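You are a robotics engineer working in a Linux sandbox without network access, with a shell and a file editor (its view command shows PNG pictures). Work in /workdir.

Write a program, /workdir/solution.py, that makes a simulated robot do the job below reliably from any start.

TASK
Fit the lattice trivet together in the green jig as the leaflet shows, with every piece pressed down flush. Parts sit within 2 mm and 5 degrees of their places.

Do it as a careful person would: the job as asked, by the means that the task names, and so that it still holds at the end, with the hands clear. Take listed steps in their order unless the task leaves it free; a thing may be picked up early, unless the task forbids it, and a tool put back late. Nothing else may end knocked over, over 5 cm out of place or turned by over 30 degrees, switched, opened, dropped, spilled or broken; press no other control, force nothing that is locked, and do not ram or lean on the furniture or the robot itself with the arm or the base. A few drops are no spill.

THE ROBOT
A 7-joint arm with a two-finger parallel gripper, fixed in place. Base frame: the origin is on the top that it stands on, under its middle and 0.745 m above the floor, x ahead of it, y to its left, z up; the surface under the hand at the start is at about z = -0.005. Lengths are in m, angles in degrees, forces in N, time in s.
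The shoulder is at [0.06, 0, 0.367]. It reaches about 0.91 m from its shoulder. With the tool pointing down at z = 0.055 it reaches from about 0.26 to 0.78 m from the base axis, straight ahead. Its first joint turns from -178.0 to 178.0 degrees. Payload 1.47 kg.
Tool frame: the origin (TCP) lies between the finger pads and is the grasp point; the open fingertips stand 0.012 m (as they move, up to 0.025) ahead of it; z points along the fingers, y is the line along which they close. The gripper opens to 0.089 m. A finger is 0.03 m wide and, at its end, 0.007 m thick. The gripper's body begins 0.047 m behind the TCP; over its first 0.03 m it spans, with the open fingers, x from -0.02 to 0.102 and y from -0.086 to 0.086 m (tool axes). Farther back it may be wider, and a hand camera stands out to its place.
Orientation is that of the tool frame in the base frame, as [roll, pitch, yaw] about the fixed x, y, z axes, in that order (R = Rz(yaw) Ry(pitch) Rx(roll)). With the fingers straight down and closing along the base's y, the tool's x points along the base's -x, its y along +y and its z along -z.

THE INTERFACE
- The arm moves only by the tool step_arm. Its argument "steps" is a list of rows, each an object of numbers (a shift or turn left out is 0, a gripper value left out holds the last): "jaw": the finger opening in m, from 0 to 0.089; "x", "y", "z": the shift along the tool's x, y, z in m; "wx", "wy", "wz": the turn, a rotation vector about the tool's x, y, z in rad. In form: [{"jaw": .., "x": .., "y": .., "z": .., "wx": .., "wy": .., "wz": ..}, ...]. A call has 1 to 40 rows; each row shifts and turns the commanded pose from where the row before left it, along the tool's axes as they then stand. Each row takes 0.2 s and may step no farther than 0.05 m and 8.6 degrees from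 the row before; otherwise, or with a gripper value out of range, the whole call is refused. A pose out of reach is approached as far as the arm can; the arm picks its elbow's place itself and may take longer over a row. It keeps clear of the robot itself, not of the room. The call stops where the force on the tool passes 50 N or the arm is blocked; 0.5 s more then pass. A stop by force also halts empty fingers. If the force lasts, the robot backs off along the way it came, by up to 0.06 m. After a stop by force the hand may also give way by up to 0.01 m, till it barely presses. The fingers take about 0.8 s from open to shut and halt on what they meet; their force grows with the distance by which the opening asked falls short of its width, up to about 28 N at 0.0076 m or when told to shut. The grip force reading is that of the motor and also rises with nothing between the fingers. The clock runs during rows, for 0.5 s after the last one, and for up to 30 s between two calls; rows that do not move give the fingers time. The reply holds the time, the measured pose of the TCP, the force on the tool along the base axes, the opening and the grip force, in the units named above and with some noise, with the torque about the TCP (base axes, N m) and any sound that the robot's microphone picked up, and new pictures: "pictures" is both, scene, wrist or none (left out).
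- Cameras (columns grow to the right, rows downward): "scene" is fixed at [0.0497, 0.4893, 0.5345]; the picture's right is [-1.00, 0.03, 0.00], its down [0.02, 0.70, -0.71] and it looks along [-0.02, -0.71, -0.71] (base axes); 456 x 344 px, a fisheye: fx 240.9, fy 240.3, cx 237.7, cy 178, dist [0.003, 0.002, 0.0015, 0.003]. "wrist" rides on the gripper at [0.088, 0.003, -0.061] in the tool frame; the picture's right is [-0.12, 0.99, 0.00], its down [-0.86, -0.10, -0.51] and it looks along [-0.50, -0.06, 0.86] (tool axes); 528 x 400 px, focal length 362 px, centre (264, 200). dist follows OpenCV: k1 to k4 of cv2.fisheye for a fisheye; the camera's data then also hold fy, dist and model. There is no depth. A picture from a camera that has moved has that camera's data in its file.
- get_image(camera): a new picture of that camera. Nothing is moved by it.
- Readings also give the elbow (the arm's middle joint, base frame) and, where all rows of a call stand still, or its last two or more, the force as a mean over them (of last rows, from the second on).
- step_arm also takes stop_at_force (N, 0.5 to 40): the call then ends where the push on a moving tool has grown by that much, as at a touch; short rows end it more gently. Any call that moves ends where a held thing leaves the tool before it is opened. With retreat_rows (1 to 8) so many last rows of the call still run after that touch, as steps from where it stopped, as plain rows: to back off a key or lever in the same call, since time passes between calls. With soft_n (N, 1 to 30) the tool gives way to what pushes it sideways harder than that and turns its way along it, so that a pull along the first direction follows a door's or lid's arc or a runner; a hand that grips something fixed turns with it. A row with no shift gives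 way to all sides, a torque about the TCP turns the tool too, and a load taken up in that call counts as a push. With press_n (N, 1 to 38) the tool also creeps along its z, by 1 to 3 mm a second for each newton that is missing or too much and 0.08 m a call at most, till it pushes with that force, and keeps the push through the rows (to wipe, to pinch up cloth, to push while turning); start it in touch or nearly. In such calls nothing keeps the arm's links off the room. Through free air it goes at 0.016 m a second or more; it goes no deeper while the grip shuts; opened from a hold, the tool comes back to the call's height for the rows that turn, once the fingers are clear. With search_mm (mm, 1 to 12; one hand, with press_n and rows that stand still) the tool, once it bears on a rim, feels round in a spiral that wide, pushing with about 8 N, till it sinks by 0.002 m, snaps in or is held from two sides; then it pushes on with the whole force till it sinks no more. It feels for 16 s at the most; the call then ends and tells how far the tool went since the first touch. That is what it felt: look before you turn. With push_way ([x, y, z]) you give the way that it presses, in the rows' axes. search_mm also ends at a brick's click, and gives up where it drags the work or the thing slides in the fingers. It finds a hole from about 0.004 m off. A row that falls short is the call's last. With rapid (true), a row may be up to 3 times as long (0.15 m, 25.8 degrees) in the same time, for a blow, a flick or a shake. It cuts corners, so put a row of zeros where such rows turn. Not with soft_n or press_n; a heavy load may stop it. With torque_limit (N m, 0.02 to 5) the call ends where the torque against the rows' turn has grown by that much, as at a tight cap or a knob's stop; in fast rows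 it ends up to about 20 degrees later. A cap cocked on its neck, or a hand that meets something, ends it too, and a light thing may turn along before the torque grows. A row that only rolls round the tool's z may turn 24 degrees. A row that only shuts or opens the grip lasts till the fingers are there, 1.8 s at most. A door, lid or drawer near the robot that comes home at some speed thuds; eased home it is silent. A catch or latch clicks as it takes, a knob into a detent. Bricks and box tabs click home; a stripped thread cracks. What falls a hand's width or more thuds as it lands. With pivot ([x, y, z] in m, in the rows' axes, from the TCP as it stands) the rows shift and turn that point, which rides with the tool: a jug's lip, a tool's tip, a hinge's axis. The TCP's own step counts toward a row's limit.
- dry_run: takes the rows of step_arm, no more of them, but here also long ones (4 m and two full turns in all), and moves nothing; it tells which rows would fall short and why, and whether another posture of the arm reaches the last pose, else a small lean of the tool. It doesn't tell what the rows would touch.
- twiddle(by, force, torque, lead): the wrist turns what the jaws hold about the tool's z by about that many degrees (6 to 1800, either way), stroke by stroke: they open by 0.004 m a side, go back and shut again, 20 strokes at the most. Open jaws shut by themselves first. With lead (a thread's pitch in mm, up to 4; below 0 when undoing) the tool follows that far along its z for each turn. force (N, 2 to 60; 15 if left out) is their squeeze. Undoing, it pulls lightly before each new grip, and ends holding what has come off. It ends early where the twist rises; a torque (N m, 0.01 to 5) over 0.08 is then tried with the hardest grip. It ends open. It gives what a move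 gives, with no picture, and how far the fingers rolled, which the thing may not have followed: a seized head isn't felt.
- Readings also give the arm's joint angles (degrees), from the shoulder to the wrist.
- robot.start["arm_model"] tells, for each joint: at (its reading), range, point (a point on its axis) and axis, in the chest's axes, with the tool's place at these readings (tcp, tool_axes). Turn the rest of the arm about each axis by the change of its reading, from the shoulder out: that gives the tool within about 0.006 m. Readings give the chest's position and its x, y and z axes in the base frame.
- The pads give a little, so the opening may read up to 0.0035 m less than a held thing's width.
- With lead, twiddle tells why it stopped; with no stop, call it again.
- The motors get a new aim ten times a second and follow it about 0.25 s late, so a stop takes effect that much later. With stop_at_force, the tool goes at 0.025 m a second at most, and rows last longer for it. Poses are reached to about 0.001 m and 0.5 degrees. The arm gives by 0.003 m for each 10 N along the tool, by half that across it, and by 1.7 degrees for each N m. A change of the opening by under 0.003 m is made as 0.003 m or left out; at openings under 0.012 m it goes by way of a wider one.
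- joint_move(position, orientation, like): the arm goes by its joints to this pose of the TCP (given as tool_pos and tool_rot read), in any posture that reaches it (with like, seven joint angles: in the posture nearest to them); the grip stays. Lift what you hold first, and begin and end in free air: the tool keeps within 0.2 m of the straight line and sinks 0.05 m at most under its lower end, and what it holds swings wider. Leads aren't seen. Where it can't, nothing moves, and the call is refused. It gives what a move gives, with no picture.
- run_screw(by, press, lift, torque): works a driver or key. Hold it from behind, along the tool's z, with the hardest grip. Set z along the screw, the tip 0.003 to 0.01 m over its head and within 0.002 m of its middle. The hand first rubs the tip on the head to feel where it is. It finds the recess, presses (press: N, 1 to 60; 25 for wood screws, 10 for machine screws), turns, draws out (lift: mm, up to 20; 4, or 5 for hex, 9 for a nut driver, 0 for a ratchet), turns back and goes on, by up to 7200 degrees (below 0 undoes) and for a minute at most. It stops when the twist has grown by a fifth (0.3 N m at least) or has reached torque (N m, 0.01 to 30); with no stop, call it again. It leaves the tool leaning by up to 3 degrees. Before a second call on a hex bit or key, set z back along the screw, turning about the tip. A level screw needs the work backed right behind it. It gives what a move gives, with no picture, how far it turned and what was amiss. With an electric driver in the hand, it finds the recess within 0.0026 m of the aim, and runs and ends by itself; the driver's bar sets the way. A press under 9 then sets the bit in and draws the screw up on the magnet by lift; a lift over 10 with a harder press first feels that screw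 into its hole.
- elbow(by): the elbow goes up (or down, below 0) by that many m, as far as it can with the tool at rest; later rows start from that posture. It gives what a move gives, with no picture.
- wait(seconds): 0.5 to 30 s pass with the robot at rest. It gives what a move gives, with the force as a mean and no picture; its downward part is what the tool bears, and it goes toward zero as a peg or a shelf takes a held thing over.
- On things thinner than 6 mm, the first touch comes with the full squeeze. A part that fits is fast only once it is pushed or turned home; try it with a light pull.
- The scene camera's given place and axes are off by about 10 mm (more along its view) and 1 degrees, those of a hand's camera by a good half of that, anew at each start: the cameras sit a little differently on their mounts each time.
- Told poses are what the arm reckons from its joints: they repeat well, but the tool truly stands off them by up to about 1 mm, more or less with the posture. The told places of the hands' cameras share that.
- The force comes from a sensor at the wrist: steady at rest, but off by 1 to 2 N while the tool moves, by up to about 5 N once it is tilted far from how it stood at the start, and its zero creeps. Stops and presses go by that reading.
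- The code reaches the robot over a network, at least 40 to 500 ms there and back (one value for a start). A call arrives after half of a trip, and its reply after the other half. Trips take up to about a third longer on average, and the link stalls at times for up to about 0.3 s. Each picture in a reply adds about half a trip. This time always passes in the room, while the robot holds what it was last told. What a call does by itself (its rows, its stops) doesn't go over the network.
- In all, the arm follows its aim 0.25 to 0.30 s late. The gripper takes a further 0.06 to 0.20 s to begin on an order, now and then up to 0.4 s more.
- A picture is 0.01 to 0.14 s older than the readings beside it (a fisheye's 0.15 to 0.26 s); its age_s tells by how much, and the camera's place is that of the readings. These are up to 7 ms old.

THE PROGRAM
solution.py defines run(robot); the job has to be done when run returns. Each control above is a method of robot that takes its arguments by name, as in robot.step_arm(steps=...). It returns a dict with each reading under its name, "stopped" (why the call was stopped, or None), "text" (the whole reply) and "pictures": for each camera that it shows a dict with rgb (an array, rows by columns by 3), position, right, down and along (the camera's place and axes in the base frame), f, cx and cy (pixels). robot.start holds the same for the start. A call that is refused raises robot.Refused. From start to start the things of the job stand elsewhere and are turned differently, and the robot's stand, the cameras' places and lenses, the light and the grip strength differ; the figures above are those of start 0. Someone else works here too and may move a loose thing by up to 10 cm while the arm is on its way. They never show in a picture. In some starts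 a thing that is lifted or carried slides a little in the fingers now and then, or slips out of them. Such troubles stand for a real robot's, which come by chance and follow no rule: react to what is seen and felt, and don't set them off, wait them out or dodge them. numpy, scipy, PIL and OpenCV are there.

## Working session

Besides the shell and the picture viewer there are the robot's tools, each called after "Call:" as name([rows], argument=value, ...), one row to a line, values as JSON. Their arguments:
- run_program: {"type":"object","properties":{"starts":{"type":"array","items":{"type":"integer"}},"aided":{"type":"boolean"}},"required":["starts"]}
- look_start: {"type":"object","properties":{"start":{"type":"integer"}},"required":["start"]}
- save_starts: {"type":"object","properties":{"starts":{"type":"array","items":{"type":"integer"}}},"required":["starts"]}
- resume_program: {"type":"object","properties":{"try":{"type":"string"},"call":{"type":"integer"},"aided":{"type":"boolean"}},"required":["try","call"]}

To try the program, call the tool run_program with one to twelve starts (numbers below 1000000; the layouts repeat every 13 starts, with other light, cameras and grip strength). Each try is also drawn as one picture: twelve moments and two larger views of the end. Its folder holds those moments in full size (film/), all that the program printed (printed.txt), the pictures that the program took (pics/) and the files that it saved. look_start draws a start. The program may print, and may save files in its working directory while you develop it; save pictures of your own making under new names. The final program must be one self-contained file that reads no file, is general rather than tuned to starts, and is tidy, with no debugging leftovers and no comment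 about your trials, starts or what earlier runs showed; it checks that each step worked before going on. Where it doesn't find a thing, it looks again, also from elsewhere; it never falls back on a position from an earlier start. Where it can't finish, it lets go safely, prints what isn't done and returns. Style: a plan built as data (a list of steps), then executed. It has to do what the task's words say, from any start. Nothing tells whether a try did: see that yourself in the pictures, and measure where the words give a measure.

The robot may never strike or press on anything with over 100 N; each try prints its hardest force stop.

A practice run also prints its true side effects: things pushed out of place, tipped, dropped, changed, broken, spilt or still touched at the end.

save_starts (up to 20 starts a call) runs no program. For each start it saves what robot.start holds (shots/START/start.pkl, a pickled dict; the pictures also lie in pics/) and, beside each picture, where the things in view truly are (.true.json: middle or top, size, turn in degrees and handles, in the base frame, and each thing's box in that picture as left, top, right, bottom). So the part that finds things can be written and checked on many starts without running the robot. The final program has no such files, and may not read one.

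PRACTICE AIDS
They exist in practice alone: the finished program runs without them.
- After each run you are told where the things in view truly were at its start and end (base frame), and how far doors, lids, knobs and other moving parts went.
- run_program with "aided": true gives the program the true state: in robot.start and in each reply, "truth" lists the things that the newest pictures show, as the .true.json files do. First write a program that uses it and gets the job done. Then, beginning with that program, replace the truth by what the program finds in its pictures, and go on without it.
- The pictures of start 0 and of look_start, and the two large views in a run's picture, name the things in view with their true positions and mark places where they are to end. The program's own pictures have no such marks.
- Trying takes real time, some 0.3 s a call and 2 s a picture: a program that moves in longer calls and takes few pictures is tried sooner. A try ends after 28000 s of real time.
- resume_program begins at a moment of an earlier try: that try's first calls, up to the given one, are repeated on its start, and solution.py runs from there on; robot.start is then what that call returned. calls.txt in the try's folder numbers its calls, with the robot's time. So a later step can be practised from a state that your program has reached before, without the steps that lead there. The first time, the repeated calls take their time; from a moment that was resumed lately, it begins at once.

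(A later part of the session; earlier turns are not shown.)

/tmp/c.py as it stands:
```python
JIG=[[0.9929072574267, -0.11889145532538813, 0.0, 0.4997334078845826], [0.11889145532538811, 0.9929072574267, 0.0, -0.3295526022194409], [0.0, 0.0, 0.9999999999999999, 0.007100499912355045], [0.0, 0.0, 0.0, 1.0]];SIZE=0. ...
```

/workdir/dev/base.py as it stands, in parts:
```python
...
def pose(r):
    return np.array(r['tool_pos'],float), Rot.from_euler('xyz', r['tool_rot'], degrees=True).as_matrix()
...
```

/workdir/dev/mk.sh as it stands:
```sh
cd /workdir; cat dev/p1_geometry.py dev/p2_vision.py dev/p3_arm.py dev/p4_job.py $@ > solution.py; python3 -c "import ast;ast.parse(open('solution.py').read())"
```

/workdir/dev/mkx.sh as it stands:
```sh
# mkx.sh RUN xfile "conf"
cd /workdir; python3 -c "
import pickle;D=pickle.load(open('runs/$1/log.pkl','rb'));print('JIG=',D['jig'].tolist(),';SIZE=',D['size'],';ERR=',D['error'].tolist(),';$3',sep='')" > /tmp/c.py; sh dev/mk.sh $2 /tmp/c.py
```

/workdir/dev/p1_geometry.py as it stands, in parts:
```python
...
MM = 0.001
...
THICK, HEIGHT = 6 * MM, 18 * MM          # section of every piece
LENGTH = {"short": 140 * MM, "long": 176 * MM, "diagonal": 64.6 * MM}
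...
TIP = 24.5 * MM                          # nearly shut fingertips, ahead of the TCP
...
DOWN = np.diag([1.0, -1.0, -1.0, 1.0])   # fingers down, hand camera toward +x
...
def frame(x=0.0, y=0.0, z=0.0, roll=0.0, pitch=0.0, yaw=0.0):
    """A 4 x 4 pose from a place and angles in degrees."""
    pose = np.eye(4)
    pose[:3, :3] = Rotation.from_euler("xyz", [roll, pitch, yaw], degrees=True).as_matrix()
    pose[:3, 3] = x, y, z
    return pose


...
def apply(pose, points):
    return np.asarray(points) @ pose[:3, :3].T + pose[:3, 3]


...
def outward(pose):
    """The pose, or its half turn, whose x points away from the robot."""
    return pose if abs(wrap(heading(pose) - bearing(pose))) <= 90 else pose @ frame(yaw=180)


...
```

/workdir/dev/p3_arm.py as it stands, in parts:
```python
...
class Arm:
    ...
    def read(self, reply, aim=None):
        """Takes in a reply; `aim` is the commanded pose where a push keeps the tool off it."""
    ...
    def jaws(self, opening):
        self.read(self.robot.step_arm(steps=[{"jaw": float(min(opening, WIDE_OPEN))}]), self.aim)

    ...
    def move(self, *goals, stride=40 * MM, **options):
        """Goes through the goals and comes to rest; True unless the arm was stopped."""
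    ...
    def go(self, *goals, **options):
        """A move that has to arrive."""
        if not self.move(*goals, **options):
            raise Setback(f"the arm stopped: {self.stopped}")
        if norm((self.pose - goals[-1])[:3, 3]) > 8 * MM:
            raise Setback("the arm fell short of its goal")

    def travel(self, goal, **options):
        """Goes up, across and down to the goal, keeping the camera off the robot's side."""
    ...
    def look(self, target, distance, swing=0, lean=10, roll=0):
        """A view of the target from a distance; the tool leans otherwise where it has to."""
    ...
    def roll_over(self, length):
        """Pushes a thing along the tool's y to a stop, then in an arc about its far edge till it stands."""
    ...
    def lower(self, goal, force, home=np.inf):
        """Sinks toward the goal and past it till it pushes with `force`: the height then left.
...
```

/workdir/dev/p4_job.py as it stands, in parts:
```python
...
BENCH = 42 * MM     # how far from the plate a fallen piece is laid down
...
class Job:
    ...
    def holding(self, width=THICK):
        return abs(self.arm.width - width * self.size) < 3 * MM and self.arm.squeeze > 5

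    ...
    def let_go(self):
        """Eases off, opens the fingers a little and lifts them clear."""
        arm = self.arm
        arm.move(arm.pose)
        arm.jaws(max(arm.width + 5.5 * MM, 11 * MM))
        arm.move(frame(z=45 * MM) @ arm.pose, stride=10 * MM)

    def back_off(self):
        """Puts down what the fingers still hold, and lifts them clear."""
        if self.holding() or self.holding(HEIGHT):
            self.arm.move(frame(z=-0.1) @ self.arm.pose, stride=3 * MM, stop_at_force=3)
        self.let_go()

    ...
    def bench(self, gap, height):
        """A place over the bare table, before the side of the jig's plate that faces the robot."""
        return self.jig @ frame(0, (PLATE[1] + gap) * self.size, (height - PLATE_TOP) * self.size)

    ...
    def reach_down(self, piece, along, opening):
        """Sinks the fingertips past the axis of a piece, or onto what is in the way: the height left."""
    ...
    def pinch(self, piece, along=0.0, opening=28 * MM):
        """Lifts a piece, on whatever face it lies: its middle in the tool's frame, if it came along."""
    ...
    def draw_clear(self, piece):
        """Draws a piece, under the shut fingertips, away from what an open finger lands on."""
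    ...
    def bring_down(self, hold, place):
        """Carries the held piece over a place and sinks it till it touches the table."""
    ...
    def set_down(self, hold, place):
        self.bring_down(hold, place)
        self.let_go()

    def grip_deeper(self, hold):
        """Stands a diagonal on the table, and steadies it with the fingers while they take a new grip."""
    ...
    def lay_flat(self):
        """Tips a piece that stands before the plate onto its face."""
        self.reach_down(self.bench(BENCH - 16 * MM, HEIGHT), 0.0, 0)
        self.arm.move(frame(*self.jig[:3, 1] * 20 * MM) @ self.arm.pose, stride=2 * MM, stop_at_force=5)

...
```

```bash
cd /workdir; sed -n "/===== diagonal 1/,\$p" runs/062_start207/out.txt | grep -v "measure\|^ view\|pressF\|lower lean_up\|lower reach_down" | sed 's/array//g; s/  */ /g; s/the commanded.*//' | cut -c1-150 | head -60
```

```text
===== diagonal 1 call 559
 hold [-0.98 0. 20.58] [180. 14.3 0. ] w 0.006 27.5 call 596
 INJECT 0.6929504772915835 call 597
diagonal 1: the arm stopped: injected drop
 stray (([-7.24, -7.77, 25.66]), ([ 0. , -2.25, 35.7 ]), 'TRUE [ 0.1 -0.9 -4.7] yaw -1 tilt 90')
 pinch False w 0.0 call 635
 pinch False w 0.0 call 645
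 pinch (([14.29, 0.31, 18.94]), ([-179.8 , 2.25, 0.01])) w 0.018 call 656
 lower bring_down 2 left 9.6 off [0.49 0.21] F [-1.47 0.44 2.4 ] T [-0.06 -0.21 0. ] call 660
 lower bring_down 2 left 3.6 off [-0.5 0.53] F [-1.39 -1.77 5.8 ] T [ 0.06 -0.03 0.15] call 694
 pinch False w 0.0 call 706
diagonal 1: the piece couldn't be stood on edge
 stray (([ 0.92, 108.53, -7.22]), ([ 0. , -0.36, 0.71]), 'TRUE [ 2.4 -0.3 -1.8] yaw -1 tilt 90')
 pinch False w 0.0283 call 739
 pinch False w 0.0396 call 747
 pinch False w 0.0276 call 754
 pinch False w 0.0276 call 761
 pinch False w 0.0316 call 769
 pinch False w 0.0316 call 777
 lower draw_clear 5 left 1.3 off [ 0.08 -2.12] F [-2.87 -0.5 7.5 ] T [-0.17 0.07 -0.03] call 787
 lower draw_clear 2 left 1.9 off [ 0.63 -0.67] F [-2.07 -0.59 7.3 ] T [ 0.03 -0.17 -0.01] call 796
 drawn call 797
diagonal 1: the fingers found no hold where the piece lay
 stray (([ 3. , 135.27, -9.24]), ([-0. , 1.1 , -0.44]), 'TRUE [1. 3.1 0.3] yaw 0 tilt 90')
 pinch (([-0.37, -0.45, 23.64]), ([179.9 , -1.4 , -0.76])) w 0.0175 call 832
 lower bring_down 2 left 2.2 off [0.54 0.15] F [-1.09 0.19 2.6 ] T [ 0.01 -0.04 -0.01] call 842
 stray (([ 5.83, 109.56, -1.92]), ([-0. , 7.34, 3.53]), 'TRUE [-4.9 -3.8 -1.7] yaw 7 tilt 26')
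 pinch (([-1.01, 0.31, 27.12]), ([-179.8 , -7.24, 0.05])) w 0.006 call 904
 lower bring_down 2 left 7.2 off [0.6 0.04] F [-0.97 0.39 4.6 ] T [ 0.01 0.1 -0.03] call 910
 hold [ 0.06 0. 16.9 ] [180. 0. 0.] w 0.006 27.0 call 925
 seat [-0.51 -0.81 -0.02] -0.04
 lower feel 4.5 left 0.4 off [ 0.27 -0.02] F [-0.24 2.79 7.6 ] T [0.02 0.17 0.02] call 948
 press 20 -0.3 call 958
===== diagonal 2 call 958
 hold [-1.73 0. 20.11] [180. 12.1 0. ] w 0.006 27.1 call 984
 INJECT 0.27858165809645963 call 985
diagonal 2: the arm stopped: injected drop
 stray (([-140.85, 67.56, -4.91]), ([ 0. , -18.58, -10.91]), 'TRUE [-0.5 -0.3 2.2] yaw 2 tilt 90')
 pinch (([-0.48, -0.23, 21.31]), ([-179.68, 18.58, 0.11])) w 0.018 call 1022
 lower bring_down 2 left 7.9 off [ 0.36 -0.71] F [-2.52 0.94 5.7 ] T [ 0.02 -0.07 0.03] call 1028
 lower bring_down 2 left 1.7 off [-0.4 0.17] F [-0.85 -0.52 2. ] T [-0.04 -0.03 0.02] call 1063
 pinch False w 0.0 call 1074
diagonal 2: the piece couldn't be stood on edge
 stray (([ 4.15, 107.81, -6.18]), ([-0. , 0.53, -0.4 ]), 'TRUE [ 0.1 -0.6 -2.8] yaw 1 tilt 90')
 pinch False w 0.0281 call 1109
 pinch False w 0.04 call 1116
 pinch False w 0.0281 call 1124
 pinch False w 0.0281 call 1131
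 pinch False w 0.0319 call 1138
 pinch False w 0.0319 call 1145
 lower draw_clear 5 left 1.6 off [ 0.19 -1.22] F [-2.45 0.72 6. ] T [-0.24 0.07 -0.05] call 1153
 lower draw_clear 2 left 2.0 off [ 0.2 -0.02] F [-1.02 0.99 2.4 ] T [-0.1 -0.03 -0.02] call 1162
 drawn call 1163
diagonal 2: the fingers found no hold where the piece lay
 stray (([ 5.19, 141.28, -8.2 ]), ([-0. , 3.43, 0.69]), 'TRUE [-0.5 3. -0.8] yaw 0 tilt 90')
 pinch (([-0.06, 0.04, 21.7 ]), ([180. , -3.43, 0.21])) w 0.018 call 1200
 lower bring_down 2 left 6.2 off [ 0.6 -0. ] F [-1.38 1.34 2.7 ] T [-0.07 0.04 -0.04] call 1207
 stray (([ -1.08, 132.78, -8.76]), ([-0. , 2.05, 0.17]), 'TRUE [-0. 4. -0.2] yaw -0 tilt 90')
 pinch (([-0.18, -0.37, 22.46]), ([-179.9 , -2.05, 0.03])) w 0.018 call 1271
 lower bring_down 2 left 2.9 off [0.61 0.72] F [-0.91 0.99 2.5 ] T [-0.11 -0.02 -0.03] call 1280
```

```bash
cd /workdir; cat > dev/x18.py <<'E'


def run(robot):
    np.set_printoptions(suppress=True,precision=1,linewidth=200)
    robot.start['pictures']=robot.get_image(camera='wrist')['pictures']
    job=Job(robot);arm=job.arm;job.jig=np.array(JIG);job.size=SIZE;arm.mount_error=np.array(ERR)
    B=job.bench(0,0);self=job;T=[]
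    def tr():
        T=[t for t in robot.get_image(camera='wrist')['truth'] if t['name']==NAME]
        t=min(T,key=lambda t:norm(t['centre']-job.bench(BENCH,0)[:3,3]));return apply(inv(B),t['centre'])*1e3,t.get('tilt')
    n0=arm.nudge
    def nudge(a): n0(a);T.append(((inv(B)@arm.pose@frame(z=TIP))[2,3]*1e3,norm(arm.force-free)))
    for H0,ROLL in TRIALS:
        tips = self.bench(BENCH + 26 * MM, 0) @ frame(z=TIP) @ DOWN
        arm.jaws(0)
        arm.travel(frame(z=30 * MM) @ tips)
        arm.go(frame(z=4 * MM) @ tips, stride=6 * MM)
        tips = frame(z=arm.lower(tips, 2) + H0 * MM) @ tips
        arm.go(frame(z=3 * MM) @ tips)
        arm.go(tips);free=arm.force;T.clear();arm.nudge=nudge
        arm.roll_over((HEIGHT - THICK / 2) * self.size);arm.nudge=n0
        print(H0,'z %.1f'%T[0][0],'n',len(T),'lost',[round(z) for z,f in T if f<0.9][:1],*tr())
        hold = self.pinch(self.bench(THICK / 2, 13 * MM), opening=18 * MM)
        if self.holding():
            self.set_down(hold @ frame(z=-4 * MM), self.bench(BENCH, HEIGHT / 2));print('   set',*tr());self.lay_flat();self.let_go()
E
sh dev/mkx.sh 062_start207 dev/x18.py 'NAME="pale diagonal";TRIALS=[(h,0) for h in (1.5,1.5,2.0,2.0,1.0,1.0,2.5,2.5,1.5,2.0)]'
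```

```text
(no output)
```

Call:
resume_program(try="062_start207", call=845, aided=true)

```text
start 207: the program ran to its end; ended at 2049 s after 269 calls; force stops 0; side effects: none; picture: runs/063_start207/film.png
truly, at the start (base frame, m): short trivet strip middle [0.745, 0.003, 0.013], turned 162.0 degrees; long trivet strip middle [0.743, -0.214, 0.013], turned 17.0 degrees; short trivet strip middle [0.731, -0.039, 0.013], turned 162.0 degrees; long trivet strip middle [0.756, -0.257, 0.013], turned 17.0 degrees; short trivet strip middle [0.717, -0.082, 0.013], turned 162.0 degrees; long trivet strip middle [0.769, -0.3, 0.013], turned 17.0 degrees; pale diagonal middle [0.285, -0.094, 0.013], turned -9.0 degrees; pale diagonal middle [0.277, -0.138, 0.013], turned -9.0 degrees; pale diagonal middle [0.27, -0.182, 0.013], turned -9.0 degrees; pale diagonal middle [0.263, -0.226, 0.013], turned -9.0 degrees; leaflet middle [0.45, -0.454, 0.124], turned -173.0 degrees; diagonal holder middle [0.274, -0.16, 0.002], turned 171.0 degrees
truly, at the end (base frame, m): short trivet strip middle [0.556, -0.239, 0.015], turned 95.0 degrees; long trivet strip middle [0.504, -0.244, 0.015], turned 5.0 degrees; short trivet strip middle [0.505, -0.244, 0.015], turned -85.0 degrees; long trivet strip middle [0.51, -0.295, 0.015], turned 5.0 degrees; short trivet strip middle [0.453, -0.249, 0.015], turned 95.0 degrees; long trivet strip middle [0.5, -0.193, 0.015], turned 5.0 degrees; pale diagonal middle [0.487, -0.267, 0.021], turned 49.0 degrees; pale diagonal middle [0.277, -0.138, 0.013], turned -9.0 degrees; pale diagonal middle [0.27, -0.182, 0.013], turned -9.0 degrees; pale diagonal middle [0.263, -0.226, 0.013], turned -9.0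 degrees; diagonal holder middle [0.274, -0.16, 0.002], turned 171.0 degrees; short strip holder middle [0.731, -0.04, 0.002], turned 162.0 degrees; long strip holder middle [0.756, -0.257, 0.002], turned -163.0 degrees; leaflet middle [0.45, -0.454, 0.124], turned -173.0 degrees
1.5 z 1.2 n 3 lost [] [ -18.9 -117.    26.8] 86
1.5 z 1.8 n 8 lost [7] [ -18.9 -117.    26.8] 86
2.0 z 2.3 n 7 lost [8] [ -18.9 -117.    26.8] 86
2.0 z 1.6 n 8 lost [7] [ -18.9 -117.    26.8] 86
1.0 z 0.6 n 3 lost [] [ -18.9 -117.    26.8] 86
1.0 z 0.8 n 3 lost [] [ -18.9 -117.    26.8] 86
2.5 z 2.5 n 7 lost [6] [ -18.9 -117.    26.8] 86
2.5 z 2.5 n 8 lost [8] [ -18.9 -117.    26.8] 86
1.5 z 1.3 n 8 lost [6] [ -18.9 -117.    26.8] 86
2.0 z 3.4 n 12 lost [3] [ -18.9 -117.    26.8] 86
```

```bash
cd /workdir; cat > dev/x19.py <<'E'


def run(robot):
    np.set_printoptions(suppress=True,precision=1,linewidth=200)
    robot.start['pictures']=robot.get_image(camera='wrist')['pictures']
    job=Job(robot);arm=job.arm;job.jig=np.array(JIG);job.size=SIZE;arm.mount_error=np.array(ERR)
    B=job.bench(0,0);self=job;length=LENGTH["diagonal"]
    def get():
        T=[t for t in robot.get_image(camera='wrist')['truth'] if t['name']=="pale diagonal"]
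        return min(T,key=lambda t:norm(t['centre']-job.bench(BENCH,0)[:3,3]))
    def st(n):
        t=get();print(' ',n,apply(inv(B),t['centre'])*1e3,t.get('tilt'),'in tool',(apply(inv(arm.pose),t['centre'])*1e3)[::2],'w %.1f %.0f'%(arm.width*1e3,arm.squeeze))
    print(length*SIZE)
    for OFF,SQ,GAP,ROLL in TRIALS:
      print(OFF,SQ,GAP,ROLL)
      try:
        self.reach_down(self.bench(BENCH - OFF * MM, 0) @ frame(yaw=-90), 0.0, length * self.size + 18 * MM)
        for lift, room in ((3 * MM, 10 * MM), (3 * MM, 3 * MM), (0.3 * MM, -SQ * MM)):
            arm.lower(frame(z=-8 * MM) @ arm.pose, 2)
            arm.move(frame(z=lift) @ arm.pose)
            arm.jaws(length * self.size + room)
        st('shut')
        hold = inv(arm.pose) @ self.bench(BENCH, THICK / 2) if self.holding(length) else None
        self.bring_down(hold, self.bench(GAP*MM, HEIGHT / 2) @ frame(roll=-ROLL));st('down')
        arm.move(arm.pose);arm.jaws(arm.width + 5.5 * MM);st('open')
        arm.move(frame(z=45 * MM) @ arm.pose, stride=10 * MM)
        hold = self.pinch(self.bench(THICK / 2, 13 * MM), opening=18 * MM)
        if self.holding():
            self.set_down(self.grip_deeper(hold @ frame(z=-4 * MM)), self.bench(BENCH, HEIGHT / 2));st('OK');self.lay_flat();self.let_go()
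      except Setback as e: print('  ',str(e)[:70]);self.back_off()
      for k in range(3):
        arm.look(B,0.3);t=get();p=outward(frame(*t['centre'],yaw=t['yaw']))
        hold=self.pinch(p)
        if hold is None: self.draw_clear(p);self.let_go();continue
        flat=self.holding(HEIGHT);self.set_down(hold,self.bench(BENCH,THICK/2 if flat else HEIGHT/2))
        if flat: break
        self.lay_flat();self.let_go()
E
sh dev/mkx.sh 062_start207 dev/x19.py 'TRIALS=[(6,3,6,68),(6,3,6,68),(7,1.5,6,68),(7,8,6,68),(7,3,5,74),(7,3,7,74)]'
```

```text
(no output)
```

Call:
resume_program(try="062_start207", call=845, aided=true)

```text
start 207: the program ran to its end; ended at 2571 s after 559 calls; force stops 0; side effects: none; picture: runs/064_start207/film.png
truly, at the start (base frame, m): short trivet strip middle [0.745, 0.003, 0.013], turned 162.0 degrees; long trivet strip middle [0.743, -0.214, 0.013], turned 17.0 degrees; short trivet strip middle [0.731, -0.039, 0.013], turned 162.0 degrees; long trivet strip middle [0.756, -0.257, 0.013], turned 17.0 degrees; short trivet strip middle [0.717, -0.082, 0.013], turned 162.0 degrees; long trivet strip middle [0.769, -0.3, 0.013], turned 17.0 degrees; pale diagonal middle [0.285, -0.094, 0.013], turned -9.0 degrees; pale diagonal middle [0.277, -0.138, 0.013], turned -9.0 degrees; pale diagonal middle [0.27, -0.182, 0.013], turned -9.0 degrees; pale diagonal middle [0.263, -0.226, 0.013], turned -9.0 degrees; leaflet middle [0.45, -0.454, 0.124], turned -173.0 degrees; diagonal holder middle [0.274, -0.16, 0.002], turned 171.0 degrees
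truly, at the end (base frame, m): short trivet strip middle [0.556, -0.239, 0.015], turned 95.0 degrees; long trivet strip middle [0.505, -0.244, 0.015], turned 5.0 degrees; short trivet strip middle [0.505, -0.244, 0.015], turned -85.0 degrees; long trivet strip middle [0.509, -0.295, 0.015], turned 5.0 degrees; short trivet strip middle [0.453, -0.249, 0.015], turned 95.0 degrees; long trivet strip middle [0.5, -0.193, 0.015], turned 5.0 degrees; pale diagonal middle [0.49, -0.108, -0.003], turned 5.0 degrees; pale diagonal middle [0.277, -0.138, 0.013], turned -9.0 degrees; pale diagonal middle [0.27, -0.182, 0.013], turned -9.0 degrees; pale diagonal middle [0.263, -0.226, 0.013], turned -9.0 degrees; diagonal holder middle [0.274, -0.16, 0.002], turned 171.0 degrees; short strip holder middle [0.731, -0.04, 0.002], turned 162.0 degrees; long strip holder middle [0.756, -0.257, 0.002], turned -163.0 degrees; leaflet middle [0.45, -0.454, 0.124], turned -173.0 degrees
0.06375929371290709
6 3 6 68
  shut [-216.    30.8   18.8] 0 in tool [5.6 2.6] w 60.7 1
   the fingers didn't get hold of the piece
6 3 6 68
  shut [ 1.7 39.8  2.8] 90 in tool [-5.1 17.8] w 64.0 17
  down [2.6 6.5 9.8] 22 in tool [-5.5 16.8] w 64.0 16
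  open [2.5 5.5 8.8] 30 in tool [-6.1 18.1] w 69.6 0
7 1.5 6 68
  shut [-0.2 41.   2.8] 90 in tool [-7.1 17.8] w 64.0 14
  down [0.7 6.7 8.8] 22 in tool [-9.9 17.6] w 64.0 27
  open [0.6 5.7 8.8] 31 in tool [-9.6 18.5] w 69.6 0
7 8 6 68
  shut [ 3.  42.7  4.8] 90 in tool [-7.  16.5] w 63.6 27
   the arm stopped: stopped in row 6: the held thing left the tool; the c
7 3 5 74
  shut [ 0.8 40.9  2.8] 90 in tool [-6.7 17.7] w 63.6 18
  down [ 2.5  5.5 16.8] 17 in tool [-7.8 17.2] w 63.6 18
  open [ 0.5 15.8  2.8] 90 in tool [-24.   11.2] w 68.8 0
7 3 7 74
  shut [ 1.8 40.8  2.8] 90 in tool [-6.2 17.7] w 64.0 18
  down [ 2.7  7.5 18.8] 163 in tool [-5.8 16.9] w 64.0 17
  open [ 1.1 11.7  8.8] 180 in tool [-16.6  15.8] w 70.1 0
```

```bash
cd /workdir; python3 - <<'E'
s=open('dev/x19.py').read()
a=s.index("    for OFF,SQ");b=s.index("      for k in range(3)")
fetch=s[b:]
body='''    T=[];n0=arm.nudge
    def nudge(a): n0(a);T.append(((inv(B)@arm.pose@frame(z=TIP))[2,3]*1e3,norm(arm.force-free)))
    ok=False
    for HOW,H0 in TRIALS:
'''+fetch.replace("range(3)","range(0 if ok else 3)")+'''      print(HOW,H0,end='');ok=False
      try:
        if HOW=="roll":
            tips = self.bench(BENCH + 26 * MM, 0) @ frame(z=TIP) @ DOWN
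            arm.jaws(0)
            arm.travel(frame(z=30 * MM) @ tips)
            arm.go(frame(z=4 * MM) @ tips, stride=6 * MM)
            tips = frame(z=arm.lower(tips, 2) + H0 * MM) @ tips
            arm.go(frame(z=3 * MM) @ tips)
            arm.go(tips);free=arm.force;T.clear();arm.nudge=nudge
            arm.roll_over((HEIGHT - THICK / 2) * self.size);arm.nudge=n0
            print(' z %.1f'%T[0][0],'n',len(T),'lost',[round(z) for z,f in T if f<0.9][:1],end='')
        else:
            self.reach_down(self.bench(BENCH - 6 * MM, 0) @ frame(yaw=-90), 0.0, length * self.size + 18 * MM)
            for lift, room in ((3 * MM, 10 * MM), (3 * MM, 3 * MM), (0.3 * MM, -2 * MM)):
                arm.lower(frame(z=-8 * MM) @ arm.pose, 2)
                arm.move(frame(z=lift) @ arm.pose)
                arm.jaws(length * self.size + room)
            hold = inv(arm.pose) @ self.bench(BENCH, THICK / 2) if self.holding(length) else None
            self.bring_down(hold, self.bench(9*MM, HEIGHT / 2) @ frame(roll=-69))
            arm.move(frame(*self.jig[:3, 1] * -H0 * MM) @ arm.pose, stride=MM)
            self.let_go()
        t=get();print('',apply(inv(B),t['centre'])*1e3,t.get('tilt'),end='')
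        hold = self.pinch(self.bench(THICK / 2, 13 * MM), opening=18 * MM)
        if self.holding():
            self.set_down(self.grip_deeper(hold @ frame(z=-4 * MM)), self.bench(BENCH, HEIGHT / 2));print(' OK',get().get('tilt'),end='');self.lay_flat();self.let_go();ok=HOW=="roll" and H0!=1.51
      except Setback as e: print('  ',str(e)[:70],end='');self.back_off()
      print()
'''
open('dev/x20.py','w').write(s[:a]+body)
E
sh dev/mkx.sh 062_start207 dev/x20.py 'TRIALS=[("lean",7)]*5+[("roll",h) for h in (1.5,1.5,2.0,2.0,1.0,1.0,2.5,1.5,2.0,1.5)]'
```

```text
(no output)
```

Call:
resume_program(try="062_start207", call=845, aided=true)

```text
start 207: the program crashed; ended at 2397 s after 472 calls; force stops 0; side effects: none; picture: runs/065_start207/film.png
truly, at the start (base frame, m): short trivet strip middle [0.745, 0.003, 0.013], turned 162.0 degrees; long trivet strip middle [0.743, -0.214, 0.013], turned 17.0 degrees; short trivet strip middle [0.731, -0.039, 0.013], turned 162.0 degrees; long trivet strip middle [0.756, -0.257, 0.013], turned 17.0 degrees; short trivet strip middle [0.717, -0.082, 0.013], turned 162.0 degrees; long trivet strip middle [0.769, -0.3, 0.013], turned 17.0 degrees; pale diagonal middle [0.285, -0.094, 0.013], turned -9.0 degrees; pale diagonal middle [0.277, -0.138, 0.013], turned -9.0 degrees; pale diagonal middle [0.27, -0.182, 0.013], turned -9.0 degrees; pale diagonal middle [0.263, -0.226, 0.013], turned -9.0 degrees; leaflet middle [0.45, -0.454, 0.124], turned -173.0 degrees; diagonal holder middle [0.274, -0.16, 0.002], turned 171.0 degrees
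truly, at the end (base frame, m): short trivet strip middle [0.556, -0.239, 0.015], turned 95.0 degrees; long trivet strip middle [0.505, -0.244, 0.015], turned 5.0 degrees; short trivet strip middle [0.505, -0.244, 0.015], turned -85.0 degrees; long trivet strip middle [0.51, -0.295, 0.015], turned 5.0 degrees; short trivet strip middle [0.453, -0.249, 0.015], turned 95.0 degrees; long trivet strip middle [0.5, -0.193, 0.015], turned 5.0 degrees; pale diagonal middle [0.489, -0.102, -0.003], turned 5.0 degrees; pale diagonal middle [0.277, -0.138, 0.013], turned -9.0 degrees; pale diagonal middle [0.27, -0.182, 0.013], turned -9.0 degrees; pale diagonal middle [0.263, -0.226, 0.013], turned -9.0 degrees; diagonal holder middle [0.274, -0.16, 0.002], turned 171.0 degrees; short strip holder middle [0.731, -0.04, 0.002], turned 162.0 degrees; long strip holder middle [0.756, -0.257, 0.002], turned -163.0 degrees; leaflet middle [0.45, -0.454, 0.124], turned -173.0 degrees
0.06375929371290709
lean 7 [2.5 4.6 8.8] 21 OK 0
lean 7 [1.5 4.6 8.8] 159 OK 180
lean 7 [1.5 4.6 8.8] 21 OK 0
lean 7 [4.5 5.4 8.8] 158 OK 180
Traceback (most recent call last):
  File "solution.py", line 1117, in run
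    flat=self.holding(HEIGHT);self.set_down(hold,self.bench(BENCH,THICK/2 if flat else HEIGHT/2))
                              ~~~~~~~~~~~~~^^^^^^^^^^^^^^^^^^^^^^^^^^^^^^^^^^^^^^^^^^^^^^^^^^^^^^
  File "solution.py", line 964, in set_down
    self.bring_down(hold, place)
    ~~~~~~~~~~~~~~~^^^^^^^^^^^^^
  File "solution.py", line 960, in bring_down
    arm.travel(frame(z=10 * MM) @ goal, stride=20 * MM)
    ~~~~~~~~~~^^^^^^^^^^^^^^^^^^^^^^^^^^^^^^^^^^^^^^^^^
  File "solution.py", line 508, in travel
    self.go(*way, goal, **options)
    ~~~~~~~^^^^^^^^^^^^^^^^^^^^^^^
  File "solution.py", line 495, in go
    raise Setback(f"the arm stopped: {self.stopped}")
<run_path>.Setback: the arm stopped: stopped in row 6: the held thing left the tool; the commanded pose is now the measured one
```

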